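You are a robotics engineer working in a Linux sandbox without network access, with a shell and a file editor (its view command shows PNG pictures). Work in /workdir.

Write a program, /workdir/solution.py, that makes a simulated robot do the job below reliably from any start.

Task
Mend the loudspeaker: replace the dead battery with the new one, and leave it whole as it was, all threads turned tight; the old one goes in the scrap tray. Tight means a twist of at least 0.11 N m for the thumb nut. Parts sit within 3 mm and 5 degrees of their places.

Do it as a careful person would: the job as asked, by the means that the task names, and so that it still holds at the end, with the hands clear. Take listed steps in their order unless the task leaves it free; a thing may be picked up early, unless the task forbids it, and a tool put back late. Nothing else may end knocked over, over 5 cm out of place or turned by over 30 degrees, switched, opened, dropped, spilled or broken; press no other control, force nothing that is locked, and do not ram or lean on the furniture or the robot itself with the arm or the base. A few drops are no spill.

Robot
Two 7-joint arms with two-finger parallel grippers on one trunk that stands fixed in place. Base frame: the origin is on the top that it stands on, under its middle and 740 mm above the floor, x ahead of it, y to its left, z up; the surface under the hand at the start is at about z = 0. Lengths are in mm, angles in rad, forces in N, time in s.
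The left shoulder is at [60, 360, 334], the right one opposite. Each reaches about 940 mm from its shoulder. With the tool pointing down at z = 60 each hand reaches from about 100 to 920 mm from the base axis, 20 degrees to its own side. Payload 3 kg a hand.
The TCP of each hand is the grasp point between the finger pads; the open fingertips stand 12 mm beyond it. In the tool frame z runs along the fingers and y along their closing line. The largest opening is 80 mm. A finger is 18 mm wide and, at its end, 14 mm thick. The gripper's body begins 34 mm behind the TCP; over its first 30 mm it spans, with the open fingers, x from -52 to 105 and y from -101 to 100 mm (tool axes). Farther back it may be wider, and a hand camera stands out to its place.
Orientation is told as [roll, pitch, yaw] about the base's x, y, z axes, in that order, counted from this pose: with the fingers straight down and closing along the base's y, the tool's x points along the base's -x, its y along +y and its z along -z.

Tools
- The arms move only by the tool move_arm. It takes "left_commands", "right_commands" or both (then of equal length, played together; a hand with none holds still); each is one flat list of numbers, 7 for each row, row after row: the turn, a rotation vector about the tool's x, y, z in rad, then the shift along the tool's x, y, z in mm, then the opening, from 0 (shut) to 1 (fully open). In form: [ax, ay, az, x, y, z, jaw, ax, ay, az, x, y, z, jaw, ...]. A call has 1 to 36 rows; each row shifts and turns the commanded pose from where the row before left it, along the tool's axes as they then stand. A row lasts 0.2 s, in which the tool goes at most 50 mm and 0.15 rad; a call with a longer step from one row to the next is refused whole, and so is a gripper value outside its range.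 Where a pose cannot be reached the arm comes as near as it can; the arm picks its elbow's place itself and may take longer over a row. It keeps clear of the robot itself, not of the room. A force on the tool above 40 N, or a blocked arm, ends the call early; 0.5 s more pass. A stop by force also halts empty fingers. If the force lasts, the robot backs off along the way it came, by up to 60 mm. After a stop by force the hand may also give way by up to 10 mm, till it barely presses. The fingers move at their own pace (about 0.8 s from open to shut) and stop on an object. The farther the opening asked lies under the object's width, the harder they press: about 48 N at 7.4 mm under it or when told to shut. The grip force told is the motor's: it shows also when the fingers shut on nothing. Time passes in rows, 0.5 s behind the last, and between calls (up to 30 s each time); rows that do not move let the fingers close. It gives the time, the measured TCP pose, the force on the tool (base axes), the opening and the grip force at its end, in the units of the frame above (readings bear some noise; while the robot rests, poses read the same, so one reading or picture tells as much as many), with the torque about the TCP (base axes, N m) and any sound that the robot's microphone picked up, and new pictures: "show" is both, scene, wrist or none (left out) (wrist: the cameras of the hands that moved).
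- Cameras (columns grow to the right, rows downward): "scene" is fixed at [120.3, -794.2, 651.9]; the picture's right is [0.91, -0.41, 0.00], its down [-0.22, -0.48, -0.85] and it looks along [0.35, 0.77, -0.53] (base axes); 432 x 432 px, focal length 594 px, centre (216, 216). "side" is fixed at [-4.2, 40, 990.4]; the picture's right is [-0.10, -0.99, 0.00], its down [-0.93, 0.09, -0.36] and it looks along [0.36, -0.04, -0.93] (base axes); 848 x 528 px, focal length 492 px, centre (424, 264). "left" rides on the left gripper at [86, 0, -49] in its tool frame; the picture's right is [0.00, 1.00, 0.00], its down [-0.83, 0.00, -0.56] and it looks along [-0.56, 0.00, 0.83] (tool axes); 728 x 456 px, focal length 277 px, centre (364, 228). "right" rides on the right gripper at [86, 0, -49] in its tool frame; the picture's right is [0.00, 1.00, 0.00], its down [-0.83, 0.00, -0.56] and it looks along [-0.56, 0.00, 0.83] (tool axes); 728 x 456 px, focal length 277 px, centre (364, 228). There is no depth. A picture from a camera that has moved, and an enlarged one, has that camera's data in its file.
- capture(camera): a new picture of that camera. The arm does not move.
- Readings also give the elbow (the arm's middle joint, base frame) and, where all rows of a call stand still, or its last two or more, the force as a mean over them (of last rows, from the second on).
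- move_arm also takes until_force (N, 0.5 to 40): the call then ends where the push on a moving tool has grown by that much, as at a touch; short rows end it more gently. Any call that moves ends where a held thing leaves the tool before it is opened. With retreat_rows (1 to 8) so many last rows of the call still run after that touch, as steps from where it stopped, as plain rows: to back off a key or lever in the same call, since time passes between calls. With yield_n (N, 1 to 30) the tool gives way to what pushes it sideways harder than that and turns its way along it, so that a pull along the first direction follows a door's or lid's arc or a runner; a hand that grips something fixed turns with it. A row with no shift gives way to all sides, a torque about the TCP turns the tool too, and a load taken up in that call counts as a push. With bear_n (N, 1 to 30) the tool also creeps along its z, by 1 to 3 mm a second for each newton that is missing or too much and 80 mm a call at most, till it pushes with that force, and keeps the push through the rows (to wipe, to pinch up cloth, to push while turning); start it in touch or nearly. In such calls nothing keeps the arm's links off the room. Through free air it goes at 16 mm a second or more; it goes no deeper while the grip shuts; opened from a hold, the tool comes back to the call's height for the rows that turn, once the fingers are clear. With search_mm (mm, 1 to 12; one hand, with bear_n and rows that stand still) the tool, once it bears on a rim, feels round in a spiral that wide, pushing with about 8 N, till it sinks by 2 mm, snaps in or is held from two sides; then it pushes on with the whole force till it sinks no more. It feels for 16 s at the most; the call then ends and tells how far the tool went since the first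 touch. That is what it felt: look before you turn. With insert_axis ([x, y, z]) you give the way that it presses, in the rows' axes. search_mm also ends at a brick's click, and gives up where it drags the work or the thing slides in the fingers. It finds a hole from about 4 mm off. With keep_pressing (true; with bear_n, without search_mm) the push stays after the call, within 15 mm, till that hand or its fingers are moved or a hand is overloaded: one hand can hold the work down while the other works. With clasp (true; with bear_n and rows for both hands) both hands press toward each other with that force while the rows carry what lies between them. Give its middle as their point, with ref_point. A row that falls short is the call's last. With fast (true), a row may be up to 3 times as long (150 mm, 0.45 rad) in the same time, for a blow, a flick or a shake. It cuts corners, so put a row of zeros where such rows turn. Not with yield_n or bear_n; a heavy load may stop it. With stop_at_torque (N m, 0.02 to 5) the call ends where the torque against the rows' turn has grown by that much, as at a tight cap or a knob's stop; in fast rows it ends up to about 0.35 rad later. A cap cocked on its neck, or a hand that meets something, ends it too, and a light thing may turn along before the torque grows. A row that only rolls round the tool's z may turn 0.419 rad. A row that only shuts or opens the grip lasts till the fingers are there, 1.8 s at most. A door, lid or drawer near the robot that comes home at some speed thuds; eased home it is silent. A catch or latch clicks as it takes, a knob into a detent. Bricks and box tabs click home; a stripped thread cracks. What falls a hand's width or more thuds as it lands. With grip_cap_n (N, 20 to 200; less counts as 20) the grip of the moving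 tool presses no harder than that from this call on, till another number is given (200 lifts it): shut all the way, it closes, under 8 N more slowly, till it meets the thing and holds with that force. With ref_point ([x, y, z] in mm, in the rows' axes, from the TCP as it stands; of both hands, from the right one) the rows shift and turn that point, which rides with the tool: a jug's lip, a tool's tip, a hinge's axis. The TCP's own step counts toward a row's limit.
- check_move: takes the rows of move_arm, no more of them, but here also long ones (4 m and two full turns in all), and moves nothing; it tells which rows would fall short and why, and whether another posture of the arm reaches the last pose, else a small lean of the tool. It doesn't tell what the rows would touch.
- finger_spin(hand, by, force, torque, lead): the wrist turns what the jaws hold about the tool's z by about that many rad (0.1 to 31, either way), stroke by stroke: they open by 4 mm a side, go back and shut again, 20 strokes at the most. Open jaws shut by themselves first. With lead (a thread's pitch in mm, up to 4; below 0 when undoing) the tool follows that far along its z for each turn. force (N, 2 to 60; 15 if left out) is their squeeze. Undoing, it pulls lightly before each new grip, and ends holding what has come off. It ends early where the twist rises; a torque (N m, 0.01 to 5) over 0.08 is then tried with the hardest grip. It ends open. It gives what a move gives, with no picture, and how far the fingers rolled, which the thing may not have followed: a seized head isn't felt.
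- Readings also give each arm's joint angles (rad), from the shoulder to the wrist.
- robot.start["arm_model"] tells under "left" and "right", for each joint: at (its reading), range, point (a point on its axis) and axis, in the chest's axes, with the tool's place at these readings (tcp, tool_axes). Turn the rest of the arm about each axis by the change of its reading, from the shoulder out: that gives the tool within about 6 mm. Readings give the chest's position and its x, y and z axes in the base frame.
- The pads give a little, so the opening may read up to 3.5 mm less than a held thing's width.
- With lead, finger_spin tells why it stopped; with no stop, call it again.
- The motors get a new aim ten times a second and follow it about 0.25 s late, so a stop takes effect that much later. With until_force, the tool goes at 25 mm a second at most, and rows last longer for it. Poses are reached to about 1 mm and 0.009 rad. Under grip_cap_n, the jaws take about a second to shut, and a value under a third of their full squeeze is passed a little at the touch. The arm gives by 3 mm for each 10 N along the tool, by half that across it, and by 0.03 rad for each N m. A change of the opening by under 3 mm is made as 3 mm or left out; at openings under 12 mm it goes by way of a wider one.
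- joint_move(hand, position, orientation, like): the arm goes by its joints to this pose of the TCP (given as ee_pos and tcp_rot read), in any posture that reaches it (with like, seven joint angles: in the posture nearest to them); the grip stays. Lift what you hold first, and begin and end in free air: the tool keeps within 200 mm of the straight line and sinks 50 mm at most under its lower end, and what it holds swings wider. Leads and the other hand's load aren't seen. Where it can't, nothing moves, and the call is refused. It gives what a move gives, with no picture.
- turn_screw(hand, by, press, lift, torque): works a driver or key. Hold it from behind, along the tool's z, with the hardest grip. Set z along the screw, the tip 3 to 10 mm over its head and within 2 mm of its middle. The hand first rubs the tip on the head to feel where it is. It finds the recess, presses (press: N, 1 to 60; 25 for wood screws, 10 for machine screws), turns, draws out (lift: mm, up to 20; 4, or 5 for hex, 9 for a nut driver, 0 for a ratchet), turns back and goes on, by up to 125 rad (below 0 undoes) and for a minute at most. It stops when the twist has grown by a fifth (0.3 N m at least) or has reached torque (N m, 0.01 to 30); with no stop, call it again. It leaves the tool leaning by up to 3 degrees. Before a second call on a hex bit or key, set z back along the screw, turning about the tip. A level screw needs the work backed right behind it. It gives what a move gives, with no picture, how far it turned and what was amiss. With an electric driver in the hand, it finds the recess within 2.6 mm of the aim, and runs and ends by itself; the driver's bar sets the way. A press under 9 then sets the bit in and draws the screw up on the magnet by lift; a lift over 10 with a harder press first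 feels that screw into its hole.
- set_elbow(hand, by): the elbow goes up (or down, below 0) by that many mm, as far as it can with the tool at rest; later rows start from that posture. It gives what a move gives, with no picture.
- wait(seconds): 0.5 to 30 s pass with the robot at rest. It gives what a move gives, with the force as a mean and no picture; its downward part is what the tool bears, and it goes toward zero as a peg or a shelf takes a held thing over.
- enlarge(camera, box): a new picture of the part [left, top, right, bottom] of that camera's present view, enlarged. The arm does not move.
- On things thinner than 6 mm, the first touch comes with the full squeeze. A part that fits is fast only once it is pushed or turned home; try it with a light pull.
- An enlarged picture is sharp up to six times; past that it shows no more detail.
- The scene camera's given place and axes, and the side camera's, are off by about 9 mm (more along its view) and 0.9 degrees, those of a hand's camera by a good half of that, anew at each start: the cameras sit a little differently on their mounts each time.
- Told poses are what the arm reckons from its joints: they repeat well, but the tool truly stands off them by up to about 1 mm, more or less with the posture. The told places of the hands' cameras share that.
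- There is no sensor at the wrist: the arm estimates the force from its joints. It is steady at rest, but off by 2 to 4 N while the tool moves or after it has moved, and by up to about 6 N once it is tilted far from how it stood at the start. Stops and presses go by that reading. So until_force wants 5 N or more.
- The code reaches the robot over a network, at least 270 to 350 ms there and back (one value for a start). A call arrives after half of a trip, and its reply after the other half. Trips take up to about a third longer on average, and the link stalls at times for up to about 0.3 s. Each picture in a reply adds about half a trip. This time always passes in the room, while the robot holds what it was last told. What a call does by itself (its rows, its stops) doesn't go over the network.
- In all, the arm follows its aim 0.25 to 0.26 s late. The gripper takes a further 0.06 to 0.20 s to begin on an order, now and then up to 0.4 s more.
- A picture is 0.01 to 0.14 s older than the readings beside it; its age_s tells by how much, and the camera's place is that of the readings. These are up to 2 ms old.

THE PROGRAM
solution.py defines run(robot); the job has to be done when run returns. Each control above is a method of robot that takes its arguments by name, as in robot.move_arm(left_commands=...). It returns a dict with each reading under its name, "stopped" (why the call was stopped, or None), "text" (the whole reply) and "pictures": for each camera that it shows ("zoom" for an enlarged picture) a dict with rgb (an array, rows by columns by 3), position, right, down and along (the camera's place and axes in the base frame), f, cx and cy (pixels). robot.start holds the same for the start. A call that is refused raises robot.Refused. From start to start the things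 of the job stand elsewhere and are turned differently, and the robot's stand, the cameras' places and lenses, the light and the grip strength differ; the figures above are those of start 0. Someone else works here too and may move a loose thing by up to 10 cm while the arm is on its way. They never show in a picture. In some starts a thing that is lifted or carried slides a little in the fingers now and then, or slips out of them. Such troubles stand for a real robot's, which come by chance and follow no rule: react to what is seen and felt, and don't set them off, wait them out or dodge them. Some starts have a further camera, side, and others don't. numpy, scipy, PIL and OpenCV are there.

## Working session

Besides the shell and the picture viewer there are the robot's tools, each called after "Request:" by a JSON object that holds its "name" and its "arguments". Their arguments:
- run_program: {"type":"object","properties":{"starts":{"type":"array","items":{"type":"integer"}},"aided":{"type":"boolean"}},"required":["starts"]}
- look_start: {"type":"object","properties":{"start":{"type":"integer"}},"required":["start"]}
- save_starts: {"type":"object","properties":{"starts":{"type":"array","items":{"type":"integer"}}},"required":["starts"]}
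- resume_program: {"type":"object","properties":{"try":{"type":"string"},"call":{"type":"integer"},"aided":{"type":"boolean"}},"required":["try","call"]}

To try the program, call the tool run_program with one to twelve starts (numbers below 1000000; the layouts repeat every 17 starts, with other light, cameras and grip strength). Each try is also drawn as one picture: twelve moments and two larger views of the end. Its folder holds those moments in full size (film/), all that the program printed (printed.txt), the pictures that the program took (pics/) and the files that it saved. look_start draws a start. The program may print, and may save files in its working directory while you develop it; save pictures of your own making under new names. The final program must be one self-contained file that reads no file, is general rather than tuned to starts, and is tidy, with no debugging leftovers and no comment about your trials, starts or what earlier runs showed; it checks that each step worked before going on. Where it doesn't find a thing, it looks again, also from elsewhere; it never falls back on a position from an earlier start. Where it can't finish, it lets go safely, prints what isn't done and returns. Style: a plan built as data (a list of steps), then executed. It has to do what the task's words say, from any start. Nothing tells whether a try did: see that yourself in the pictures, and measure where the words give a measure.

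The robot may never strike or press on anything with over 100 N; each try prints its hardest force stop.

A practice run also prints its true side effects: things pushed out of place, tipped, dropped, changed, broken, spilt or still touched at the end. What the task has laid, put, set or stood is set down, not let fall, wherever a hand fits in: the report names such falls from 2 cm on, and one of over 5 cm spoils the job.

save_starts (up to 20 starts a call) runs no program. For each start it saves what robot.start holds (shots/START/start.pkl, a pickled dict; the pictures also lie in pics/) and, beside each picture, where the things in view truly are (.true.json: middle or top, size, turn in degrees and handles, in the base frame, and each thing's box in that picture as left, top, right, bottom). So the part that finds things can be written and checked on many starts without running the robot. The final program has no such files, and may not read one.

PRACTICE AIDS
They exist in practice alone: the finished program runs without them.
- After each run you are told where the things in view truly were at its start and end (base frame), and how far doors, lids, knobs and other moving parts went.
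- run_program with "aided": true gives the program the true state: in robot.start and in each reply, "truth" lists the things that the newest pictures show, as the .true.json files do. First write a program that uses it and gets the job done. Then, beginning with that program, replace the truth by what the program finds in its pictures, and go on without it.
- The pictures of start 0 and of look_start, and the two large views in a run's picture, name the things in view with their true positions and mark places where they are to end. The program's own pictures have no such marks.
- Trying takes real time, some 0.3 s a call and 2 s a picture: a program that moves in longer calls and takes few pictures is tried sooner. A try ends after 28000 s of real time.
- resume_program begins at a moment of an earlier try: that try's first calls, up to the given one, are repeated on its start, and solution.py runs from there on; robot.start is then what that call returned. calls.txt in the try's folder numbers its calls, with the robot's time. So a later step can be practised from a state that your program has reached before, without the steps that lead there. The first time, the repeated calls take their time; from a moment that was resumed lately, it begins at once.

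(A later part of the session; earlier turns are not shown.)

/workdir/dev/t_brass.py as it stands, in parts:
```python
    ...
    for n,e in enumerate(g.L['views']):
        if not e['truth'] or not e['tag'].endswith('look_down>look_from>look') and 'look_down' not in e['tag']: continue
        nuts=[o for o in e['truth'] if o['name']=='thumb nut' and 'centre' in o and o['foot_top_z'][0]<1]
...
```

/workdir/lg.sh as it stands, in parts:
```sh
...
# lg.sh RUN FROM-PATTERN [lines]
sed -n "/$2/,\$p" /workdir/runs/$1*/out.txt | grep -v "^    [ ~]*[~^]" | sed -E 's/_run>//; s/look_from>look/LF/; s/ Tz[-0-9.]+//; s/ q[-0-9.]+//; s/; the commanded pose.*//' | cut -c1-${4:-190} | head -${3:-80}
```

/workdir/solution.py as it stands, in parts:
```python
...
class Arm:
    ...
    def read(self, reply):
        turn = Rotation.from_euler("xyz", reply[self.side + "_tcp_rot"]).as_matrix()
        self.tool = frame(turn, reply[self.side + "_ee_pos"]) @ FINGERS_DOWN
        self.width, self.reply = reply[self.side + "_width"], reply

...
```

Request:
{"name": "run_program", "arguments": {"starts": [123,124,125,126,127,128,129,130,131,132,133,136]}}

```text
start 123: the program ran to its end; ended at 810 s after 238 calls; force stops 0; side effects: none; picture: runs/079_start123/film.png
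truly, at the start (base frame, mm): new battery middle [405.0, -39.0, 5.0], turned -126.0 degrees; grille cover middle [318.0, 130.0, 40.0], turned -90.0 degrees; scrap tray top [258.0, -100.0, 4.0], turned 55.0 degrees; leaflet middle [576.0, 37.0, 133.0], turned -83.0 degrees; power bank sleeve middle [468.0, -325.0, 41.0], turned -90.0 degrees; scrap tray middle [258.0, -100.0, 12.0], turned -125.0 degrees
truly, at the end (base frame, mm): new battery middle [317.0, 130.0, 23.0], turned -90.0 degrees; grille cover middle [318.0, 130.0, 40.0], turned -90.0 degrees; dead battery middle [258.0, -99.0, 9.0], turned -95.0 degrees; scrap tray top [258.0, -100.0, 4.0], turned 55.0 degrees; leaflet middle [576.0, 37.0, 133.0], turned -83.0 degrees; speaker back shell middle [318.0, 130.0, 28.0], turned -90.0 degrees; scrap tray middle [258.0, -100.0, 12.0], turned -125.0 degrees
While trying to put back the board: the fingers have no hold on the board yet.
The loudspeaker is mended. cpu 25

start 124: the program ran to its end; ended at 801 s after 231 calls; force stops 0; side effects: none; picture: runs/079_start124/film.png
truly, at the start (base frame, mm): new battery middle [151.0, 48.0, 5.0], turned 158.0 degrees; grille cover middle [318.0, 230.0, 40.0], turned -90.0 degrees; scrap tray top [264.0, -37.0, 4.0], turned 177.0 degrees; leaflet middle [561.0, 303.0, 133.0], turned -95.0 degrees; speaker back shell middle [318.0, 230.0, 28.0], turned -90.0 degrees; power bank sleeve middle [468.0, -225.0, 41.0], turned -90.0 degrees
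truly, at the end (base frame, mm): new battery middle [318.0, 230.0, 23.0], turned -90.0 degrees; grille cover middle [318.0, 230.0, 40.0], turned -90.0 degrees; dead battery middle [265.0, -37.0, 9.0], turned -62.0 degrees; scrap tray top [264.0, -37.0, 4.0], turned 177.0 degrees; speaker back shell middle [318.0, 230.0, 28.0], turned -90.0 degrees; leaflet middle [561.0, 303.0, 133.0], turned -95.0 degrees; scrap tray middle [264.0, -37.0, 12.0], turned -3.0 degrees
While trying to put back the driver plate: the fingers met something on their way to the driver plate.
The loudspeaker is mended. cpu 19

start 125: the program ran to its end; ended at 797 s after 225 calls; force stops 0; side effects: none; picture: runs/079_start125/film.png
truly, at the start (base frame, mm): new battery middle [353.0, 155.0, 5.0], turned 175.0 degrees; grille cover middle [268.0, 130.0, 40.0], turned -90.0 degrees; scrap tray top [258.0, -97.0, 4.0], turned -104.0 degrees; leaflet middle [535.0, 141.0, 133.0], turned -93.0 degrees; power bank sleeve middle [418.0, -325.0, 41.0], turned -90.0 degrees; scrap tray middle [258.0, -97.0, 12.0], turned 76.0 degrees; speaker back shell middle [268.0, 130.0, 28.0], turned -90.0 degrees; round cell middle [208.0, -280.0, 36.0], turned -90.0 degrees; upper cell spacer middle [353.0, -390.0, 12.0], turned -90.0 degrees; round cell middle [208.0, -314.0, 36.0], turned -90.0 degrees; lower cell spacer middle [288.0, -390.0, 7.0], turned -90.0 degrees; round cell middle [208.0, -348.0, 36.0], turned -90.0 degrees
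truly, at the end (base frame, mm): new battery middle [268.0, 130.0, 23.0], turned -90.0 degrees; grille cover middle [268.0, 130.0, 40.0], turned -90.0 degrees; dead battery middle [259.0, -70.0, 9.0], turned -98.0 degrees; scrap tray top [257.0, -97.0, 4.0], turned -104.0 degrees; speaker back shell middle [268.0, 130.0, 28.0], turned -90.0 degrees; scrap tray middle [257.0, -97.0, 12.0], turned 76.0 degrees; leaflet middle [535.0, 141.0, 133.0], turned -93.0 degrees
While trying to put the dead battery in the scrap tray: the dead battery slipped out of the fingers.
The loudspeaker is mended. cpu 28

start 126: the program ran to its end; ended at 771 s after 228 calls; force stops 0; side effects: none; picture: runs/079_start126/film.png
truly, at the start (base frame, mm): new battery middle [355.0, 6.0, 5.0], turned 64.0 degrees; grille cover middle [268.0, 80.0, 40.0], turned -90.0 degrees; scrap tray top [324.0, -130.0, 4.0], turned -107.0 degrees; leaflet middle [514.0, 119.0, 133.0], turned -93.0 degrees; scrap tray middle [324.0, -130.0, 12.0], turned 73.0 degrees; power bank sleeve middle [418.0, -375.0, 41.0], turned -90.0 degrees; round cell middle [208.0, -330.0, 36.0], turned -90.0 degrees; upper cell spacer middle [353.0, -440.0, 12.0], turned -90.0 degrees
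truly, at the end (base frame, mm): new battery middle [268.0, 79.0, 23.0], turned -90.0 degrees; grille cover middle [268.0, 80.0, 40.0], turned -89.0 degrees; dead battery middle [327.0, -128.0, 9.0], turned -106.0 degrees; scrap tray top [324.0, -130.0, 4.0], turned -107.0 degrees; speaker back shell middle [268.0, 80.0, 28.0], turned -90.0 degrees; scrap tray middle [324.0, -130.0, 12.0], turned 73.0 degrees; leaflet middle [514.0, 119.0, 133.0], turned -93.0 degrees
The loudspeaker is mended. cpu 17

start 127: the program ran to its end; ended at 782 s after 225 calls; force stops 0; side effects: none; picture: runs/079_start127/film.png
truly, at the start (base frame, mm): new battery middle [226.0, 200.0, 5.0], turned 66.0 degrees; grille cover middle [318.0, 30.0, 40.0], turned -90.0 degrees; scrap tray top [381.0, -280.0, 4.0], turned 93.0 degrees; leaflet middle [523.0, 60.0, 133.0], turned -88.0 degrees; power bank sleeve middle [468.0, -425.0, 41.0], turned -90.0 degrees; scrap tray middle [381.0, -280.0, 12.0], turned -87.0 degrees; speaker back shell middle [318.0, 30.0, 28.0], turned -90.0 degrees; upper cell spacer middle [403.0, -490.0, 12.0], turned -90.0 degrees; round cell middle [258.0, -380.0, 36.0], turned -90.0 degrees; round cell middle [258.0, -414.0, 36.0], turned -90.0 degrees; lower cell spacer middle [338.0, -490.0, 7.0], turned -90.0 degrees; round cell middle [258.0, -448.0, 36.0], turned -90.0 degrees
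truly, at the end (base frame, mm): new battery middle [318.0, 30.0, 23.0], turned -90.0 degrees; grille cover middle [318.0, 30.0, 40.0], turned -90.0 degrees; dead battery middle [383.0, -283.0, 9.0], turned -88.0 degrees; scrap tray top [381.0, -280.0, 4.0], turned 93.0 degrees; leaflet middle [523.0, 60.0, 133.0], turned -88.0 degrees; speaker back shell middle [318.0, 30.0, 28.0], turned -90.0 degrees; scrap tray middle [381.0, -280.0, 12.0], turned -87.0 degrees
While trying to put in the new battery: the new battery slipped out of the fingers.
The loudspeaker is mended. cpu 25

start 128: the program ran to its end; ended at 853 s after 244 calls; force stops 0; side effects: none; picture: runs/079_start128/film.png
truly, at the start (base frame, mm): new battery middle [414.0, 163.0, 5.0], turned 44.0 degrees; grille cover middle [318.0, 130.0, 40.0], turned -90.0 degrees; scrap tray top [429.0, -93.0, 4.0], turned 168.0 degrees; leaflet middle [570.0, 249.0, 133.0], turned -87.0 degrees; scrap tray middle [429.0, -93.0, 12.0], turned -12.0 degrees; speaker back shell middle [318.0, 130.0, 28.0], turned -90.0 degrees; power bank sleeve middle [468.0, -325.0, 41.0], turned -90.0 degrees
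truly, at the end (base frame, mm): new battery middle [318.0, 130.0, 23.0], turned -90.0 degrees; grille cover middle [318.0, 130.0, 40.0], turned -90.0 degrees; dead battery middle [429.0, -91.0, 9.0], turned -102.0 degrees; scrap tray top [429.0, -93.0, 4.0], turned 168.0 degrees; speaker back shell middle [318.0, 130.0, 28.0], turned -90.0 degrees; scrap tray middle [429.0, -93.0, 12.0], turned -12.0 degrees; leaflet middle [570.0, 249.0, 133.0], turned -87.0 degrees
While trying to screw the right nut tight: the fingers have no hold on the right nut yet.
The loudspeaker is mended. cpu 26

start 129: the program ran to its end; ended at 763 s after 223 calls; force stops 0; side effects: none; picture: runs/079_start129/film.png
truly, at the start (base frame, mm): new battery middle [425.0, 267.0, 5.0], turned -113.0 degrees; grille cover middle [318.0, 230.0, 40.0], turned -90.0 degrees; scrap tray top [400.0, -23.0, 4.0], turned -170.0 degrees; leaflet middle [601.0, 309.0, 133.0], turned -92.0 degrees; scrap tray middle [400.0, -23.0, 12.0], turned 10.0 degrees; power bank sleeve middle [468.0, -225.0, 41.0], turned -90.0 degrees; speaker back shell middle [318.0, 230.0, 28.0], turned -90.0 degrees
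truly, at the end (base frame, mm): new battery middle [318.0, 230.0, 23.0], turned -90.0 degrees; grille cover middle [318.0, 230.0, 40.0], turned -90.0 degrees; dead battery middle [400.0, -23.0, 9.0], turned -80.0 degrees; scrap tray top [400.0, -23.0, 4.0], turned -170.0 degrees; speaker back shell middle [318.0, 230.0, 28.0], turned -90.0 degrees; scrap tray middle [400.0, -23.0, 12.0], turned 10.0 degrees; leaflet middle [601.0, 309.0, 133.0], turned -92.0 degrees
The loudspeaker is mended. cpu 18

start 130: the program ran to its end; ended at 754 s after 217 calls; force stops 0; side effects: none; picture: runs/079_start130/film.png
truly, at the start (base frame, mm): new battery middle [398.0, 24.0, 5.0], turned -154.0 degrees; grille cover middle [318.0, 130.0, 40.0], turned -90.0 degrees; scrap tray top [297.0, -107.0, 4.0], turned 101.0 degrees; leaflet middle [571.0, 18.0, 133.0], turned -86.0 degrees; power bank sleeve middle [468.0, -325.0, 41.0], turned -90.0 degrees; speaker back shell middle [318.0, 130.0, 28.0], turned -90.0 degrees
truly, at the end (base frame, mm): new battery middle [318.0, 129.0, 23.0], turned -90.0 degrees; grille cover middle [318.0, 130.0, 40.0], turned -90.0 degrees; dead battery middle [298.0, -106.0, 9.0], turned -79.0 degrees; scrap tray top [297.0, -107.0, 4.0], turned 101.0 degrees; leaflet middle [571.0, 18.0, 133.0], turned -86.0 degrees; speaker back shell middle [318.0, 130.0, 28.0], turned -90.0 degrees; scrap tray middle [297.0, -107.0, 12.0], turned -79.0 degrees
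The loudspeaker is mended. cpu 17

start 131: the program ran to its end; ended at 801 s after 227 calls; force stops 0; side effects: none; picture: runs/079_start131/film.png
truly, at the start (base frame, mm): new battery middle [181.0, 147.0, 5.0], turned -159.0 degrees; grille cover middle [318.0, 180.0, 40.0], turned -90.0 degrees; scrap tray top [273.0, -94.0, 4.0], turned -172.0 degrees; leaflet middle [512.0, 181.0, 133.0], turned -98.0 degrees; power bank sleeve middle [468.0, -275.0, 41.0], turned -90.0 degrees; speaker back shell middle [318.0, 180.0, 28.0], turned -90.0 degrees; scrap tray middle [273.0, -94.0, 12.0], turned 8.0 degrees
truly, at the end (base frame, mm): new battery middle [318.0, 180.0, 23.0], turned -90.0 degrees; grille cover middle [318.0, 180.0, 40.0], turned -90.0 degrees; dead battery middle [273.0, -94.0, 9.0], turned -52.0 degrees; scrap tray top [273.0, -94.0, 4.0], turned -172.0 degrees; leaflet middle [512.0, 181.0, 133.0], turned -98.0 degrees; speaker back shell middle [318.0, 180.0, 28.0], turned -90.0 degrees; scrap tray middle [273.0, -94.0, 12.0], turned 8.0 degrees
While trying to screw the left nut tight: the left nut slipped out of the fingers.
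The loudspeaker is mended. cpu 23

start 132: the program ran to its end; ended at 733 s after 218 calls; force stops 0; side effects: none; picture: runs/079_start132/film.png
truly, at the start (base frame, mm): new battery middle [270.0, -116.0, 5.0], turned -110.0 degrees; grille cover middle [318.0, 130.0, 40.0], turned -90.0 degrees; scrap tray top [431.0, -51.0, 4.0], turned 74.0 degrees; leaflet middle [625.0, 15.0, 133.0], turned -89.0 degrees; power bank sleeve middle [468.0, -325.0, 41.0], turned -90.0 degrees; scrap tray middle [431.0, -51.0, 12.0], turned -106.0 degrees; upper cell spacer middle [403.0, -390.0, 12.0], turned -90.0 degrees; round cell middle [258.0, -280.0, 36.0], turned -90.0 degrees; round cell middle [258.0, -314.0, 36.0], turned -90.0 degrees; lower cell spacer middle [338.0, -390.0, 7.0], turned -90.0 degrees; speaker back shell middle [318.0, 130.0, 28.0], turned -90.0 degrees; round cell middle [258.0, -348.0, 36.0], turned -90.0 degrees; round cell middle [258.0, -382.0, 36.0], turned -90.0 degrees; round cell middle [258.0, -416.0, 36.0], turned -90.0 degrees
truly, at the end (base frame, mm): new battery middle [318.0, 129.0, 23.0], turned -90.0 degrees; grille cover middle [318.0, 130.0, 40.0], turned -90.0 degrees; dead battery middle [432.0, -49.0, 9.0], turned -166.0 degrees; scrap tray top [431.0, -51.0, 4.0], turned 74.0 degrees; speaker back shell middle [318.0, 130.0, 28.0], turned -90.0 degrees; scrap tray middle [431.0, -51.0, 12.0], turned -106.0 degrees; leaflet middle [625.0, 15.0, 133.0], turned -89.0 degrees
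The loudspeaker is mended. cpu 18

start 133: the program ran to its end; ended at 755 s after 218 calls; force stops 0; side effects: none; picture: runs/079_start133/film.png
truly, at the start (base frame, mm): new battery middle [154.0, -5.0, 5.0], turned 170.0 degrees; grille cover middle [268.0, 80.0, 40.0], turned -90.0 degrees; scrap tray top [327.0, -200.0, 4.0], turned 121.0 degrees; leaflet middle [500.0, 153.0, 133.0], turned -69.0 degrees; power bank sleeve middle [418.0, -375.0, 41.0], turned -90.0 degrees; scrap tray middle [327.0, -200.0, 12.0], turned -59.0 degrees; upper cell spacer middle [353.0, -440.0, 12.0], turned -90.0 degrees; round cell middle [208.0, -330.0, 36.0], turned -90.0 degrees; round cell middle [208.0, -364.0, 36.0], turned -90.0 degrees; lower cell spacer middle [288.0, -440.0, 7.0], turned -90.0 degrees; round cell middle [208.0, -398.0, 36.0], turned -90.0 degrees; round cell middle [208.0, -432.0, 36.0], turned -90.0 degrees
truly, at the end (base frame, mm): new battery middle [268.0, 80.0, 23.0], turned -90.0 degrees; grille cover middle [268.0, 80.0, 40.0], turned -90.0 degrees; dead battery middle [329.0, -200.0, 9.0], turned -88.0 degrees; scrap tray top [327.0, -200.0, 4.0], turned 121.0 degrees; speaker back shell middle [268.0, 80.0, 28.0], turned -90.0 degrees; leaflet middle [500.0, 153.0, 133.0], turned -69.0 degrees; scrap tray middle [327.0, -200.0, 12.0], turned -59.0 degrees
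The loudspeaker is mended. cpu 18

start 136: the program ran to its end; ended at 765 s after 223 calls; force stops 0; side effects: none; picture: runs/079_start136/film.png
truly, at the start (base frame, mm): new battery middle [201.0, -104.0, 5.0], turned -62.0 degrees; grille cover middle [318.0, 30.0, 40.0], turned -90.0 degrees; scrap tray top [366.0, -155.0, 4.0], turned -103.0 degrees; power bank sleeve middle [468.0, -425.0, 41.0], turned -90.0 degrees; leaflet middle [586.0, -18.0, 133.0], turned -95.0 degrees; upper cell spacer middle [403.0, -490.0, 12.0], turned -90.0 degrees; scrap tray middle [366.0, -155.0, 12.0], turned 77.0 degrees; lower cell spacer middle [338.0, -490.0, 7.0], turned -90.0 degrees; round cell middle [258.0, -380.0, 36.0], turned -90.0 degrees; round cell middle [258.0, -414.0, 36.0], turned -90.0 degrees; round cell middle [258.0, -448.0, 36.0], turned -90.0 degrees; round cell middle [258.0, -482.0, 36.0], turned -90.0 degrees; usb module middle [408.0, -605.0, 6.0], turned -90.0 degrees; round cell middle [258.0, -516.0, 36.0], turned -90.0 degrees; leaflet middle [637.0, -690.0, 133.0], turned -90.0 degrees; speaker back shell middle [318.0, 30.0, 28.0], turned -90.0 degrees
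truly, at the end (base frame, mm): new battery middle [317.0, 31.0, 23.0], turned -90.0 degrees; grille cover middle [318.0, 30.0, 40.0], turned -90.0 degrees; dead battery middle [368.0, -153.0, 9.0], turned -163.0 degrees; scrap tray top [366.0, -155.0, 4.0], turned -103.0 degrees; speaker back shell middle [318.0, 30.0, 28.0], turned -90.0 degrees; scrap tray middle [366.0, -155.0, 12.0], turned 77.0 degrees; leaflet middle [586.0, -18.0, 133.0], turned -95.0 degrees
The loudspeaker is mended. cpu 19
```

```bash
cd /workdir && for s in 123 124 128 125; do echo "--- $s"; grep "While" -B7 -A9 runs/079_start$s/out.txt | grep -v "grip [0-9]" | sed -E 's/_run>//; s/look_from>look/LF/; s/ Tz[-0-9.]+//; s/ q[-0-9.]+//; s/; the commanded pose.*//' | cut -c1-190; done; cat runs/079_start125/printed.txt
```

```text
--- 123
#121 t409 fit>bring>fetch>inspect>LF (399.6 124.3 74.0 | 0.6 t0.4) d[-0.3, -0.4, -1.0] F[0.4, -0.5, -0.5] w79.8
     fit v51 board (399.9 124.7 -0.0 | -89.5 t0.0) -> (399.6 125.0 -0.0 | -89.5 t0.0) a0.90
#122 t414 fit>bring>fetch>grasp (399.6 124.8 15.0 | 0.6 t0.4) d[-0.0, -0.2, 0.0] F[-1.5, 0.5, 1.7] w21.7
#123 t415 fit>bring>fetch>grasp>look (399.5 124.7 15.0 | 0.6 t0.4) d[-0.1, -0.3, 0.0] F[-1.5, 0.4, 1.6] w0.0
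#124 t416 fit>bring>fetch>grasp (399.5 124.7 15.0 | 0.6 t0.4) d[-0.1, -0.3, 0.0] F[-1.6, 0.5, 1.8] w22.0
While trying to put back the board: the fingers have no hold on the board yet.
#125 t422 survey>look_down>LF (337.3 34.7 360.0 | 89.9 t17.3) d[-0.2, 0.3, 0.0] F[0.5, 0.1, -1.0] w80.2
     spot v53 scrap tray (257.0 -98.8 -0.0 | 55.3 t0.0)
     spot v53 cover (204.4 125.6 0.0 | -90.3 t0.0)
     spot v53 right nut NOT SEEN
     spot v53 left nut NOT SEEN
     spot v53 driver plate (384.1 -175.6 -0.0 | -90.0 t0.0)
     spot v53 board (405.3 66.4 -0.0 | -89.7 t0.0)
#126 t426 fit>bring>inspect_speaker>LF (317.6 173.6 103.4 | 89.8 t34.6) d[-0.0, 0.2, 0.4] F[0.0, -0.2, 1.3] w80.2
     fit v54 shell (317.5 130.4 3.0 | -90.1 t0.0) -> (317.7 130.5 3.0 | -90.0 t0.0) a1.00
--- 124
     fit v55 shell (317.7 230.4 3.0 | -89.8 t0.0) -> (317.8 230.8 3.0 | -89.8 t0.0) a0.98
#129 t447 fit>bring>fetch>inspect>LF (462.8 -9.4 80.6 | 90.9 t0.0) d[1.1, 0.3, -0.4] F[-0.1, 0.0, 2.1] w80.1
     fit v56 driver plate (461.7 -9.7 -0.0 | -89.4 t0.0) -> (461.1 -9.7 -0.0 | -89.3 t0.0) a0.96
#130 t452 fit>bring>fetch>grasp (462.9 -8.7 28.2 | 90.7 t0.4) d[1.8, 1.0, 7.2] F[1.6, 3.9, 1.3] w55.9 stopped in row 15: TOUCH
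While trying to put back the driver plate: the fingers met something on their way to the driver plate.
#131 t457 survey>look_down>LF (336.9 134.2 359.7 | 90.2 t17.1) d[-0.9, -0.6, -0.3] F[1.0, 2.3, 1.8] w80.1
     spot v57 scrap tray (265.3 -36.4 -0.0 | -2.5 t0.0)
     spot v57 cover (206.0 170.7 0.0 | -90.0 t0.0)
     spot v57 right nut NOT SEEN
     spot v57 left nut NOT SEEN
     spot v57 driver plate (509.7 -81.6 -0.0 | -90.2 t0.0)
#132 t461 fit>bring>inspect_speaker>LF (317.3 260.9 102.8 | 90.4 t25.7) d[-0.4, 0.1, -0.2] F[-0.1, 0.1, -0.3] w80.1
     fit v58 shell (317.8 230.8 3.0 | -89.8 t0.0) -> (317.7 230.5 3.0 | -89.8 t0.0) a0.98
--- 128
#148 t512 screw_on>bring>fetch>inspect>LF (204.8 -25.2 73.7 | 89.3 t0.3) d[-0.3, -0.0, -0.6] F[1.8, 0.1, 0.0] w80.0
     fit v68 right nut (205.1 -25.2 0.0 | -90.7 t0.0) -> (204.8 -25.2 0.0 | -90.6 t0.0) a1.00
#149 t516 screw_on>bring>fetch>grasp (204.8 -25.0 13.8 | 89.3 t0.3) d[0.0, 0.2, -0.5] F[3.0, -1.1, 0.0] w27.5
#150 t518 screw_on>bring>fetch>grasp>look (204.8 -25.0 13.7 | 89.8 t0.3) d[0.0, 0.2, -0.6] F[2.6, -1.2, 0.1] w0.0
#151 t519 screw_on>bring>fetch>grasp (204.8 -25.0 13.7 | 89.8 t0.3) d[0.0, 0.2, -0.6] F[2.5, -1.2, 0.3] w27.9
While trying to screw the right nut tight: the fingers have no hold on the right nut yet.
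#152 t524 survey>look_down>LF (336.9 34.9 359.7 | 90.2 t17.3) d[-0.4, -0.1, -0.3] F[0.9, -0.5, -1.7] w80.0
     spot v70 scrap tray (428.7 -91.8 0.0 | 167.4 t0.0)
     spot v70 cover (205.7 126.4 -0.0 | -90.1 t0.0)
     spot v70 right nut NOT SEEN
     spot v70 left nut NOT SEEN
#153 t528 screw_on>bring>inspect_speaker>LF (317.1 131.3 111.6 | 90.3 t0.2) d[-0.2, 0.3, -0.2] F[3.2, 0.2, -1.4] w80.0
     fit v71 driver plate (317.3 131.0 30.8 | -89.6 t0.0) -> (317.4 131.1 30.8 | -89.7 t0.0) a0.98
--- 125
#99 t342 scrap>take_out>inspect_speaker>LF (267.3 130.9 95.3 | 90.0 t0.3) d[-0.8, -0.6, 0.0] F[-1.8, -0.6, 1.4] w80.0
     fit v37 dead battery (268.1 131.5 18.0 | -90.0 t0.0) -> (268.2 130.9 18.0 | -89.8 t0.0) a0.86
#100 t346 scrap>take_out>grasp (268.0 130.5 35.3 | 90.0 t0.1) d[-0.2, -0.4, -0.0] F[-1.7, -0.9, 1.5] w44.1
#101 t348 scrap>take_out>grasp>look (268.0 130.3 35.1 | 89.9 t0.1) d[-0.2, -0.6, -0.2] F[-1.6, -0.9, 1.6] w32.8
     fit v38 dead battery (268.2 130.9 18.0 | -89.8 t0.0) -> (268.1 131.3 18.0 | -90.0 t0.0) a0.50
     fit v38 dead battery (268.1 131.3 18.0 | -90.0 t0.0) -> (268.1 131.1 18.1 | -90.0 t0.2) a0.50
#102 t352 scrap>LF (257.5 -96.2 91.8 | 76.0 t0.1) d[-0.3, 1.1, 0.7] F[-1.5, 1.6, 1.2] w0.0 stopped in row 17: the held thing left the tool
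While trying to put the dead battery in the scrap tray: the dead battery slipped out of the fingers.
#103 t357 survey>look_down>LF (287.9 35.2 360.0 | 89.9 t17.2) d[-0.2, -0.3, 0.0] F[-0.5, -1.7, 0.7] w79.5
     spot v39 scrap tray (258.0 -96.1 -0.0 | 75.9 t0.0)
     spot v39 new battery (352.3 155.6 -0.0 | 172.7 t0.0)
     spot v39 cover (294.3 350.1 -0.0 | -90.2 t0.0)
     spot v39 right nut NOT SEEN
     spot v39 left nut NOT SEEN
     spot v39 driver plate (354.6 5.0 -0.0 | 179.9 t0.0)
     spot v39 board (383.5 273.9 -0.0 | -90.0 t0.0)
#104 t361 recover>locate>look_down>LF (299.9 -128.0 319.3 | 89.8 t17.2) d[-0.1, -0.8, -0.7] F[-2.1, 0.1, 1.8] w79.5
While trying to put the dead battery in the scrap tray: the dead battery slipped out of the fingers.
The loudspeaker is mended. cpu 28
```

```bash
cd /workdir && ./build.sh final && python - <<'EOF'
import ast,re,collections
src=open('solution.py').read(); t=ast.parse(src)
names=collections.Counter(re.findall(r'[A-Za-z_]\w*',src))
defs=[]
for n in ast.walk(t):
    if isinstance(n,(ast.FunctionDef,ast.ClassDef)): defs.append(n.name)
    if isinstance(n,(ast.Import,ast.ImportFrom)): defs+= [(a.asname or a.name) for a in n.names]
for n in t.body:
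    if isinstance(n,ast.Assign):
        defs+=[x.id for tg in n.targets for x in ast.walk(tg) if isinstance(x,ast.Name)]
print('unused:',[d for d in defs if names[d]<2])
# unused locals
for f in ast.walk(t):
    if isinstance(f,ast.FunctionDef):
        st={x.id for x in ast.walk(f) if isinstance(x,ast.Name) and isinstance(x.ctx,ast.Store)}|{a.arg for a in f.args.args}
        ld={x.id for x in ast.walk(f) if isinstance(x,ast.Name) and isinstance(x.ctx,ast.Load)}
        u=st-ld-{'_','self'}
        if u: print(f.name,u)
print('max line',max(map(len,src.splitlines())), [i+1 for i,l in enumerate(src.splitlines()) if len(l)>125])
print(re.findall(r'.*(?:open\(|pickle|truth|start \d|trial|debug|TODO).*',src))
EOF
grep -n "#" solution.py | grep -v "# -----" | cut -c1-200; cat src/a_geom.py src/b_fit.py
```

```text
1566 solution.py
unused: ['least_squares', 'run', 'on_level', 'SPEAKER_SIZE']
max line 131 [896, 954, 1047, 1137]
['        def misses(trial):', '                pose, mount = placing(trial)']
125:# A colour is a list of soft limits (weights of log red, green and blue; threshold; softness),
126:# in a picture that is scaled so that the table top is neutral.
139:# An edge is the convex outline of some points as a camera sees it, with a colour on its inner side.
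140:# face is 1 for an edge on a part's top, -1 for one on its underside, 0 for the part's own outline.
265:# pose: the hand in the part's frame. width: between the pads. side: the side that the part has to lie on.
266:# suits: whether the part can be fitted from this grip or, from another side, turned toward upright.
267:# askew: whether it goes over the part's corners, which is a last resort.
323:THREAD_LEAD, THREAD_TURN, NUT_ON_STUD = .8 / math.tau, 38.0, 51.4  # mm for each rad; rad; mm
337:NUT_TIPPING = .82  # the hand's pitch in setting down a nut that is not upright: the camera's side of it comes up
363:# How far a pose may be off (three shifts, three turns): lying level or anyhow; slid or twisted between the fingers.
366:# How far from the model an edge is looked for, round by round (px).
593:HAND_ROOM, WRIST_ROOM = 205.0, 165.0  # how far these keep from the other shoulder
594:WRIST_MIDDLE, WRIST_PLAY = .785, 2.62  # the hand's yaw, counted from the direction in which the arm reaches
740:CRAMPED = 15  # from this cost on, a grip is likely to meet something
741:SHELL_LOOKOUTS = [hand_pose(-43, 0, 100, math.pi, .6), hand_pose(-30, 0, 100, math.pi, .45)]  # camera above the middle
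742:PARKED, PARKED_POSTURE = hand_pose(140, 310, 790, -.55), [.55, -.7, 0, 1.3, 0, 2.5, 0]  # the left hand, out of the way
743:LEVEL_HAND = frame([[-1, 0, 0], [0, 0, -1], [0, -1, 0]], (320, -60, 300))  # the left hand, pointing to the right
1428:        if part in NUTS and gap < 0:  # upside down, a nut slides over the stud without taking its thread
"""Replace the loudspeaker's dead battery with the right arm and its hand camera."""
import contextlib
import itertools
import math
from collections import namedtuple

import cv2
import numpy as np
from scipy import ndimage
from scipy.optimize import least_squares
from scipy.spatial.transform import Rotation

QUARTER = math.pi / 2
FINGERS_DOWN = np.diag([-1.0, 1.0, -1.0, 1.0])


class Setback(Exception):
    """A step did not work this time."""


# ---------------------------------------------------------------- poses (4 x 4, mm)

def frame(rotation, position):
    result = np.eye(4)
    result[:3, :3], result[:3, 3] = rotation, position
    return result


def nudge(step):
    """The pose that shifts by step[:3] and turns by the rotation vector step[3:]."""
    return frame(cv2.Rodrigues(np.array(step[3:6], float))[0], step[:3])


def step_of(pose):
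    """The opposite of nudge."""
    return np.r_[pose[:3, 3], Rotation.from_matrix(pose[:3, :3]).as_rotvec()]


def size_of(change):
    """A measure in mm for a change of pose; a turn counts as seen 25 mm from its axis."""
    return float(np.linalg.norm(step_of(change) * [1, 1, 1, 25, 25, 25]))


def flat(x=0.0, y=0.0, z=0.0, yaw=0.0):
    return nudge([x, y, z, 0, 0, yaw])


def hand_pose(x, y, z, yaw, pitch=0.0):
    """Fingers down; a positive pitch lifts the camera's side."""
    return flat(x, y, z, yaw) @ nudge([0, 0, 0, 0, pitch, 0]) @ FINGERS_DOWN


def inverse(pose):
    return frame(pose[:3, :3].T, -pose[:3, :3].T @ pose[:3, 3])


def carry(pose, points):
    return points @ pose[:3, :3].T + pose[:3, 3]


def raised(pose, height):
    return flat(z=height) @ pose


def wrap(angle, period=2 * math.pi):
    return (angle + period / 2) % period - period / 2


def yaw_of(pose):
    return math.atan2(pose[1, 0] - pose[0, 1], pose[0, 0] + pose[1, 1])


def tilt_of(pose):
    return math.acos(np.clip(pose[2, 2], -1, 1))


def levelled(pose, z):
    return flat(pose[0, 3], pose[1, 3], z, math.atan2(pose[1, 0], pose[0, 0]))


def lies_flat(pose):
    """Whether a part lies upright on the table."""
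    return tilt_of(pose) < .01 and abs(pose[2, 3]) < .2


def rolled(quarters):
    """So many quarter turns about the x axis."""
    return nudge([0, 0, 0, quarters * QUARTER, 0, 0])


def side_of(pose):
    """By how many quarter turns a part is rolled over."""
    return round(math.atan2(pose[2, 1], pose[2, 2]) / QUARTER) % 4


def apart(one, other):
    """The level distance between two poses."""
    return float(np.linalg.norm(one[:2, 3] - other[:2, 3]))


def outline(length, width, radius, z, x=0.0):
    """The corner points of a level rounded rectangle, counter-clockwise."""
    points = []
    for corner, (sx, sy) in enumerate([(1, 1), (-1, 1), (-1, -1), (1, -1)]):
        for angle in np.linspace(0, QUARTER, 9) + corner * QUARTER:
            points.append([x + sx * (length / 2 - radius) + radius * math.cos(angle),
                           sy * (width / 2 - radius) + radius * math.sin(angle), z])
    return np.array(points)


def circle(diameter, z, x=0.0):
    return outline(diameter, diameter, diameter / 2, z, x)


def block(length, width, radius, low, high, bevel=0.0, foot_bevel=0.0):
    """The corner points of a rounded block whose top and bottom edges may be bevelled."""
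    layers = [(foot_bevel, low), (0, low + foot_bevel), (0, high - bevel), (bevel, high)]
    return np.vstack([outline(length - 2 * inset, width - 2 * inset, max(radius - inset, 0), z) for inset, z in layers])


# ---------------------------------------------------------------- pictures

GAMMA = 2.2

# A colour is a list of soft limits (weights of log red, green and blue; threshold; softness),
# in a picture that is scaled so that the table top is neutral.
REDNESS, GREENNESS, BLUENESS = np.array([[1, -1, 0], [-.5, 1, -.5], [0, -1, 1]])
YELLOWNESS, BRIGHTNESS = np.array([[.5, .5, -1], [1 / 3] * 3])
RED = [(REDNESS, .27, .15), (BLUENESS, -.25, .15)]
GREEN = [(-REDNESS, .17, .1), (GREENNESS, .1, .08)]
BLUE = [(BLUENESS - REDNESS, .5, .15), (BLUENESS, .15, .1)]
YELLOW = [(YELLOWNESS, .5, .3), (-REDNESS, -.55, .2)]
BRASS = [(YELLOWNESS + .15 * BRIGHTNESS, .2, .14), (-REDNESS, -.42, .12)]
BLACK = [(-BRIGHTNESS, .85, .3), (REDNESS, -.35, .2), (-REDNESS, -.35, .2)]
DARK = [(-BRIGHTNESS, 1.4, .4)]
NOT_BLUE = [(REDNESS - BLUENESS, -.7, .25)]
GREY = [(-YELLOWNESS, .13, .08), (YELLOWNESS, -.55, .15), (BRIGHTNESS, -.95, .25), (REDNESS, -.3, .15)]

# An edge is the convex outline of some points as a camera sees it, with a colour on its inner side.
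# face is 1 for an edge on a part's top, -1 for one on its underside, 0 for the part's own outline.
Edge = namedtuple("Edge", "points colour face", defaults=[0])


def likeness(scaled, colour):
    """How much each pixel has the colour, from 0 to 1."""
    logs = np.log(scaled)
    return np.clip(np.min([.5 + (logs @ weights - level) / (2 * soft) for weights, level, soft in colour], 0), 0, 1)


class View:
    """A picture of the hand camera, and the pose of the tool when it was taken."""

    def __init__(self, picture, tool, eye):
        self.tool, self.eye = tool, eye
        self.focal, self.centre = picture["f"], np.array([picture["cx"], picture["cy"]]) - .5
        light = ((picture["rgb"] + 8.0) / (eye.table_colour + 8)).astype(np.float32) ** GAMMA
        self.scaled = cv2.GaussianBlur(light, (0, 0), .6) ** (1 / GAMMA)
        self.size = np.array(self.scaled.shape[1::-1])

    @property
    def camera(self):
        return self.tool @ self.eye.mount

    def project(self, points, camera=None):
        seen = carry(inverse(self.camera if camera is None else camera), points)
        return seen[:, :2] / np.maximum(seen[:, 2:], 5) * self.focal + self.centre

    def on_level(self, pixels, z):
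        """Where the rays through these pixels meet the height z."""
        camera = self.camera
        rays = np.c_[(np.asarray(pixels, float) - self.centre) / self.focal, np.ones(len(pixels))] @ camera[:3, :3].T
        return camera[:3, 3] + rays * ((z - camera[2, 3]) / np.minimum(rays[:, 2], -.05))[:, None]

    def shows(self, pixels, border=0):
        return np.all((pixels >= border) & (pixels <= self.size - 1 - border), axis=-1)

    def sample(self, pixels):
        return cv2.remap(self.scaled, pixels.astype(np.float32), None, cv2.INTER_LINEAR,
                         borderMode=cv2.BORDER_REPLICATE)

    def silhouette(self, points, margin=0):
        mask = np.zeros(self.scaled.shape[:2], np.uint8)
        hull = cv2.convexHull(np.clip(self.project(points), -5000, 5000).round().astype(np.int32))
        cv2.fillConvexPoly(mask, hull, 1)
        if margin:
            cv2.polylines(mask, [hull], True, 1, 2 * margin)
        return mask > 0

    def trace(self, edge, pose, reach):
        """Model points along an edge, with the picture's nearest matching edge points.

        Gives the model points, the edge's normals, the pixels found, and which were found."""
        corners = self.project(carry(pose, edge.points))
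        order = cv2.convexHull(corners.astype(np.float32), returnPoints=False).ravel()
        sides = corners[np.roll(order, -1)] - corners[order]
        lengths = np.linalg.norm(sides, axis=1) + 1e-9
        ends = np.cumsum(lengths)
        along = (np.arange(count := int(np.clip(ends[-1] / 3, 24, 240))) + .5) * ends[-1] / count
        side = np.searchsorted(ends, along)
        share = ((ends[side] - along) / lengths[side])[:, None]
        points = edge.points[order[side]] * share + edge.points[np.roll(order, -1)[side]] * (1 - share)
        pixels = self.project(carry(pose, points))
        normals = (sides / lengths[:, None])[side][:, ::-1] * [1, -1]
        ray = (inverse(pose) @ self.camera)[:3, 3] - edge.points.mean(0)
        inside = self.shows(pixels, 4) & (not edge.face or edge.face * ray[2] > .3 * np.linalg.norm(ray))
        if not inside.any():
            return points[:0], normals[:0], pixels[:0], inside[:0]
        points, pixels, normals = points[inside], pixels[inside], normals[inside]

        offsets = np.arange(-reach - 4, reach + 4.1, .5)
        profile = self.sample(pixels[:, None] + normals[:, None] * offsets[:, None])
        drop = ndimage.correlate1d(likeness(profile, edge.colour), [.2] * 5 + [0] + [-.2] * 5, axis=1, mode="nearest")
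        drop[:, np.abs(offsets) > reach] = 0
        best = np.argmax(drop - .15 * np.abs(offsets) / reach, axis=1)
        rows, light = np.arange(len(best)), profile ** GAMMA
        found = drop[rows, best] > .35
        change = light[rows, np.minimum(best + 4, len(offsets) - 1)] - light[rows, np.maximum(best - 3, 0)]
        steepness = np.maximum(np.einsum("nsc,nc->ns", np.gradient(light, axis=1), change), 1e-7) ** 2
        offset = offsets[best]
        for _ in range(3):
            weight = steepness * np.exp(-.5 * ((offsets - offset[:, None]) / 1.2) ** 2)
            offset = weight @ offsets / weight.sum(1)
        return points, normals, pixels + normals * offset[:, None], found


def align(sightings, spread, reaches):
    """Finds the parameters that lay model edges on the pictures' edges.

    A sighting is (view, edges, placing); placing(parameters) gives the part's pose and the camera's mount.
    spread is how far each parameter may lie from zero. Gives the parameters and the share of the edges
    in view that agree with the pictures."""
    spread = np.array(spread, float)
    values, agreement = np.zeros(len(spread)), 0.0
    for reach in reaches:
        matches, total = [], 0
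        for view, edges, placing in sightings:
            pose, mount = placing(values)
            as_seen = view.camera @ inverse(view.tool @ mount) @ pose
            points, normals, pixels, found = map(np.concatenate, zip(*[view.trace(e, as_seen, reach) for e in edges]))
            matches.append((view, placing, points[found], normals[found], pixels[found]))
            total += len(found)

        def misses(trial):
            result = []
            for view, placing, points, normals, pixels in matches:
                pose, mount = placing(trial)
                result.append(np.sum((view.project(carry(pose, points), view.tool @ mount) - pixels) * normals, 1))
            return np.concatenate(result)

        if len(misses(values)) < 12:
            return values, 0.0
        tolerance = max(.5, reach / 6)
        for turn in range(5):
            miss = misses(values)
            slope = np.array([misses(values + d) - miss for d in np.diag(spread) * 1e-3]).T * 1e3
            weight = 1 / (1 + (miss / (tolerance * (3 if turn == 0 else 1))) ** 2) / (2 * tolerance) ** 2
            values = values - spread * np.linalg.solve(slope.T * weight @ slope + np.eye(len(spread)),
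                                                       slope.T * weight @ miss + values / spread)
        agreement = np.sum(np.abs(misses(values)) < .45 * reach) / max(total, 24)
    return values, float(agreement)
```

```bash
cd /workdir && cat src/d_find.py
```

```text
# ---------------------------------------------------------------- finding things

CELL_MM = 2.5
GROUND = np.stack(np.meshgrid(np.arange(0, 760, CELL_MM), np.arange(-620, 720, CELL_MM), indexing="ij"), -1)

# How far a pose may be off (three shifts, three turns): lying level or anyhow; slid or twisted between the fingers.
LEVEL_SPREAD, LOOSE_SPREAD = (6, 6, .01, 1e-4, 1e-4, .1), (15, 15, 15, .4, .4, .3)
SLIDE_SPREAD, TWIST_SPREAD = (.3, .3, 4, .005, .005, .005), (4, 1, 4, .02, .1, .02)
# How far from the model an edge is looked for, round by round (px).
NEAR, FAR, VERY_FAR = (14, 6, 3, 3), (30, 14, 6, 3, 3), (50, 30, 14, 6, 3, 3)


class Eye:
    """What is known about the hand camera: its pose on the tool and the table's colour in its pictures."""

    def __init__(self, picture, tool):
        axes = np.c_[picture["right"], picture["down"], picture["along"]]
        self.mount = inverse(tool) @ frame(Rotation.from_matrix(axes).as_matrix(), picture["position"])
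        self.table_colour = np.full(3, 128.0)

    def learn_table(self, view):
        near = GROUND[(np.abs(GROUND[..., 0] - 270) < 140) & (np.abs(GROUND[..., 1] - 50) < 280)][::7]
        pixels = view.project(np.c_[near, np.zeros(len(near))])
        shade = np.median(view.sample(pixels[view.shows(pixels)][None])[0], axis=0)
        self.table_colour = (self.table_colour + 8) * shade - 8
        view.scaled /= shade

    def calibrate(self, views, cover):
        """Corrects the mount from several views of the closed speaker; gives the cover's pose, or None."""
        def placing(values):
            return cover @ flat(values[6], values[7], 0, values[8]), self.mount @ nudge(values[:6])

        values, agreement = align([(view, COVER.edges, placing) for view in views],
                                  [10] * 3 + [.01] * 3 + [15, 15, .05], VERY_FAR)
        if agreement < .7:
            return None
        cover, self.mount = placing(values)
        return cover


def refine(views, part, pose, spread=LEVEL_SPREAD, reaches=NEAR, axes=None):
    """The part's pose near the given one, and how well it agrees with the pictures."""
    axes = flat(*(pose @ part.middle)[:3, 3]) if axes is None else axes

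    def placing(values):
        return axes @ nudge(values) @ inverse(axes) @ pose, views[0].eye.mount

    values, agreement = align([(view, part.edges, placing) for view in views], spread, reaches)
    return placing(values)[0], agreement


def bare_table(view):
    """The pixels that show the table top."""
    logs = cv2.GaussianBlur(np.log(view.scaled), (0, 0), 1.2)
    plain = ((logs @ YELLOWNESS > -.06) & (logs @ YELLOWNESS < .16)
             & (np.abs(logs @ REDNESS) < .09) & (logs @ BRIGHTNESS > -.9))
    labels, count = ndimage.label(ndimage.binary_opening(plain, iterations=2))
    areas = np.bincount(labels.ravel(), minlength=count + 1)
    areas[0] = 0
    return areas[labels] > 4000


def overhead(view, z):
    """The picture as a map of the ground grid at height z, and the cells that it covers."""
    pixels = view.project(np.c_[GROUND.reshape(-1, 2), np.full(GROUND[..., 0].size, z)]).reshape(GROUND.shape)
    return pixels, view.shows(pixels)


def stencil(points, gap):
    """A filter that answers to a colour just inside the points' outline, and to other colours outside."""
    corners = points[:, 1::-1] / CELL_MM
    half = int(np.abs(corners).max() + gap / CELL_MM + 5)
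    inside = np.zeros((2 * half + 1,) * 2, np.uint8)
    cv2.fillConvexPoly(inside, cv2.convexHull(((corners + half) * 16).round().astype(np.int32)), 1, shift=4)
    depth = (ndimage.distance_transform_edt(inside) - ndimage.distance_transform_edt(1 - inside)) * CELL_MM
    inner, outer = (depth > 0) & (depth < 11), (depth < -gap) & (depth > -gap - 7)
    return (inner / inner.sum() - outer / outer.sum()).astype(np.float32)


def candidates(view, part, rest):
    """Rough poses, with their scores, at which the part's colours show if it lies as in rest; the best first."""
    middle = (rest @ part.middle)[2, 3]
    pixels, covered = overhead(view, middle)
    patch, gap = view.sample(pixels), .3 * part.middle[2, 3] + 2
    edges = [edge for edge in part.edges if not edge.face or edge.face * rest[2, 2] > .5 and edge.colour is not DARK]
    colours = [(likeness(patch, edge.colour) * covered).astype(np.float32) for edge in edges]
    yaws = np.arange(0, math.pi, math.pi / 18) if part.size[0] > part.size[1] or side_of(rest) % 2 else [0.0]
    poses = [flat(yaw=yaw) @ rest for yaw in yaws]
    scores = np.array([np.mean([cv2.filter2D(colour, -1, stencil(carry(pose, edge.points), gap))
                                for edge, colour in zip(edges, colours)], 0) for pose in poses])
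    best = scores.max(0)
    peaks = np.argwhere((best == ndimage.maximum_filter(best, int(part.size[1] / CELL_MM))) & (best > .25))
    return [(flat(*GROUND[row, column]) @ poses[scores[:, row, column].argmax()], best[row, column])
            for row, column in sorted(peaks, key=lambda peak: -best[tuple(peak)])]


def search(view, part, z=0.0):
    """The poses at which the part shows lying flat at height z with bare table round it, the best first."""
    table, found = ndimage.binary_fill_holes(bare_table(view)), []
    for rough, score in candidates(view, part, flat(z=z))[:10]:
        pose, agreement = refine([view], part, rough, reaches=(10, 6, 5))
        body = carry(pose, body_of(part.size))
        surround = view.silhouette(body, 8) & ~view.silhouette(body, 4)
        if agreement > .5 and surround.any() and table[surround].mean() > .3:
            found.append((agreement * score, pose))
    return [pose for _, pose in sorted(found, key=lambda entry: -entry[0])]


def triangulate(views, part, doubt, least, hints=()):
    """The poses of a part that may lie anyhow and on anything, the best first.

    A pose counts by its agreement with the pictures less its doubt, which has to come to least or more."""
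    def ranked(entries, floor):
        entries = [(score - doubt(pose), pose) for pose, score in entries]
        return [pose for score, pose in sorted(entries, key=lambda entry: -entry[0]) if score > floor]

    def fitted(poses):
        return [refine(views, part, pose, LOOSE_SPREAD, (30, 20, 14, 6, 4)) for pose in poses]

    rests = [raised(part.rest(side), z) for side in (0, 2 if part.thin else 1) for z in (0, 25, 50)]
    fits = fitted([pose for view in views for rest in rests for pose in ranked(candidates(view, part, rest), 0)[:3]])
    fits += fitted(hints)
    for best in ranked(fits, 0)[:part in NUTS]:
        turns = [flat()] + [flat(yaw=yaw) @ rolled(1) for yaw in np.arange(6) * math.pi / 6]
        fits += fitted([flat(*(best @ part.middle)[:3, 3]) @ turn @ inverse(part.middle) for turn in turns])
    poses = ranked(fits, least)
    return [pose for number, pose in enumerate(poses) if all(apart(pose, other) > 25 for other in poses[:number])]


def face_of(view, part, pose):
    """The pattern on a part's top, in the part's own frame and without the shading."""
    x, y = np.meshgrid(*[np.linspace(-1, 1, int(1.5 * size)) * (size / 2 - 3) for size in part.size[:2]])
    points = carry(pose, np.c_[x.ravel(), y.ravel(), np.full(x.size, part.edges[0].points[:, 2].max())])
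    face = np.log(view.sample(view.project(points).reshape(*x.shape, 2)))
    return cv2.GaussianBlur(face, (0, 0), .8) - cv2.GaussianBlur(face, (0, 0), 3)


def label_side(face):
    """Above 0 where a battery's long line of print lies on the -y side, below 0 on the other."""
    x, y = np.meshgrid(np.linspace(-1, 1, face.shape[1]), np.linspace(-1, 1, face.shape[0]))
    ink = np.sum(face ** 2, axis=2) * x ** 2 * (np.abs(y) < .85)
    return float(-np.sum(ink * np.sign(y)) / np.sum(ink))


def resemblance(views, part, pose, face):
    """How much the part's top looks like the known face; a middling value where no picture shows that top."""
    rays = [(inverse(pose @ flat(z=part.size[2])) @ view.camera)[:3, 3] for view in views]
    return max([cv2.matchTemplate(face_of(view, part, pose), face[3:-3, 3:-3], cv2.TM_CCOEFF_NORMED).max()
                for view, ray in zip(views, rays) if ray[2] > .35 * np.linalg.norm(ray)], default=.5)


# ---------------------------------------------------------------- room to move

TALLEST, FINGERTIP = 290.0, 12.0
ROBOT_FOOTPRINTS = [(flat(), (104, 104, 60)), (flat(), (146, 62, 103)),
                    *[(flat(20, y), (240, 200, 70)) for y in (-360, 360)],
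                    *[(flat(60, y), (160, 160, 400)) for y in (-360, 360)]]


def cells_of(points):
    index = np.rint((points[..., :2] - GROUND[0, 0]) / CELL_MM).astype(int)
    return np.clip(index[..., 0], 0, GROUND.shape[0] - 1), np.clip(index[..., 1], 0, GROUND.shape[1] - 1)


def stamp(heights, pose, size):
    corners = carry(pose, body_of(size))
    mask = np.zeros(heights.shape, np.uint8)
    cv2.fillConvexPoly(mask, cv2.convexHull(np.c_[cells_of(corners)[::-1]].astype(np.int32)), 1)
    np.maximum(heights, mask * corners[:, 2].max(), out=heights)


def carve(views, known):
    """The greatest height that unknown things can have on each cell, given the table that the views show."""
    heights = np.full(GROUND.shape[:2], TALLEST, np.float32)
    for view in views:
        clear = bare_table(view)
        for pose, size in known:
            clear |= view.silhouette(carry(pose, body_of(size)), 5)
        clear = (~ndimage.binary_opening(~clear, iterations=2, border_value=1)).astype(np.uint8)
        for z in np.arange(0.0, TALLEST, 8):
            pixels, covered = overhead(view, z)
            heights[(cv2.remap(clear, pixels.astype(np.float32), None, cv2.INTER_NEAREST) > 0)
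                    & covered & (heights > z)] = z
    beyond = GROUND[:, 0, 0] > 400
    overhang = np.maximum.accumulate(heights[beyond], 0)
    heights[beyond] = np.where(overhang > 100, overhang, heights[beyond])
    for pose, size in ROBOT_FOOTPRINTS:
        stamp(heights, pose, size)
    return heights


def mesh(x_low, x_high, y_low, y_high, z):
    x, y = np.meshgrid(np.linspace(x_low, x_high, int((x_high - x_low) / 12) + 2),
                       np.linspace(y_low, y_high, int((y_high - y_low) / 12) + 2))
    return np.c_[x.ravel(), y.ravel(), np.full(x.size, z)]


def underside(part, z=0.0):
    return mesh(-part.size[0] / 2, part.size[0] / 2, -part.size[1] / 2, part.size[1] / 2, z)


def gripper_points(opening):
    """Points on the underside of the gripper, in the tool frame."""
    finger = np.vstack([mesh(-9, 9, opening / 2, opening / 2 + 14, FINGERTIP),
                        mesh(-10, 10, opening / 2 + 20, opening / 2 + 27, -10)])
    return np.vstack([finger, finger * [1, -1, 1], mesh(-30, 30, -101, 101, -34), mesh(40, 105, -26, 26, -34),
                      mesh(-52, -45, -40, 40, -45), circle(130, -130)[::3], circle(150, -220)[::3]])


class Room:
    """A map of heights, and what fits above it."""

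    def __init__(self, heights):
        self.heights, self.widened = heights, {}

    def fits(self, poses, points, margin):
        """For each of the poses, whether the points stay off everything when that is widened by the margin."""
        if margin not in self.widened:
            disc = cv2.getStructuringElement(cv2.MORPH_ELLIPSE, (2 * round(abs(margin) / CELL_MM) + 1,) * 2)
            self.widened[margin] = (cv2.dilate if margin > 0 else cv2.erode)(self.heights, disc)
        poses = np.asarray(poses)
        placed = points @ poses[:, :3, :3].transpose(0, 2, 1) + poses[:, None, :3, 3]
        below = self.widened[margin][cells_of(placed)]
        return np.all((below == 0) | (placed[..., 2] > below + 2), axis=1)

    def cost(self, poses, points, fines):
        """For each of the poses, the sum of the fines for the margins that it does not keep."""
        return sum(fine * ~self.fits(poses, points, margin) for margin, fine in fines.items())
```

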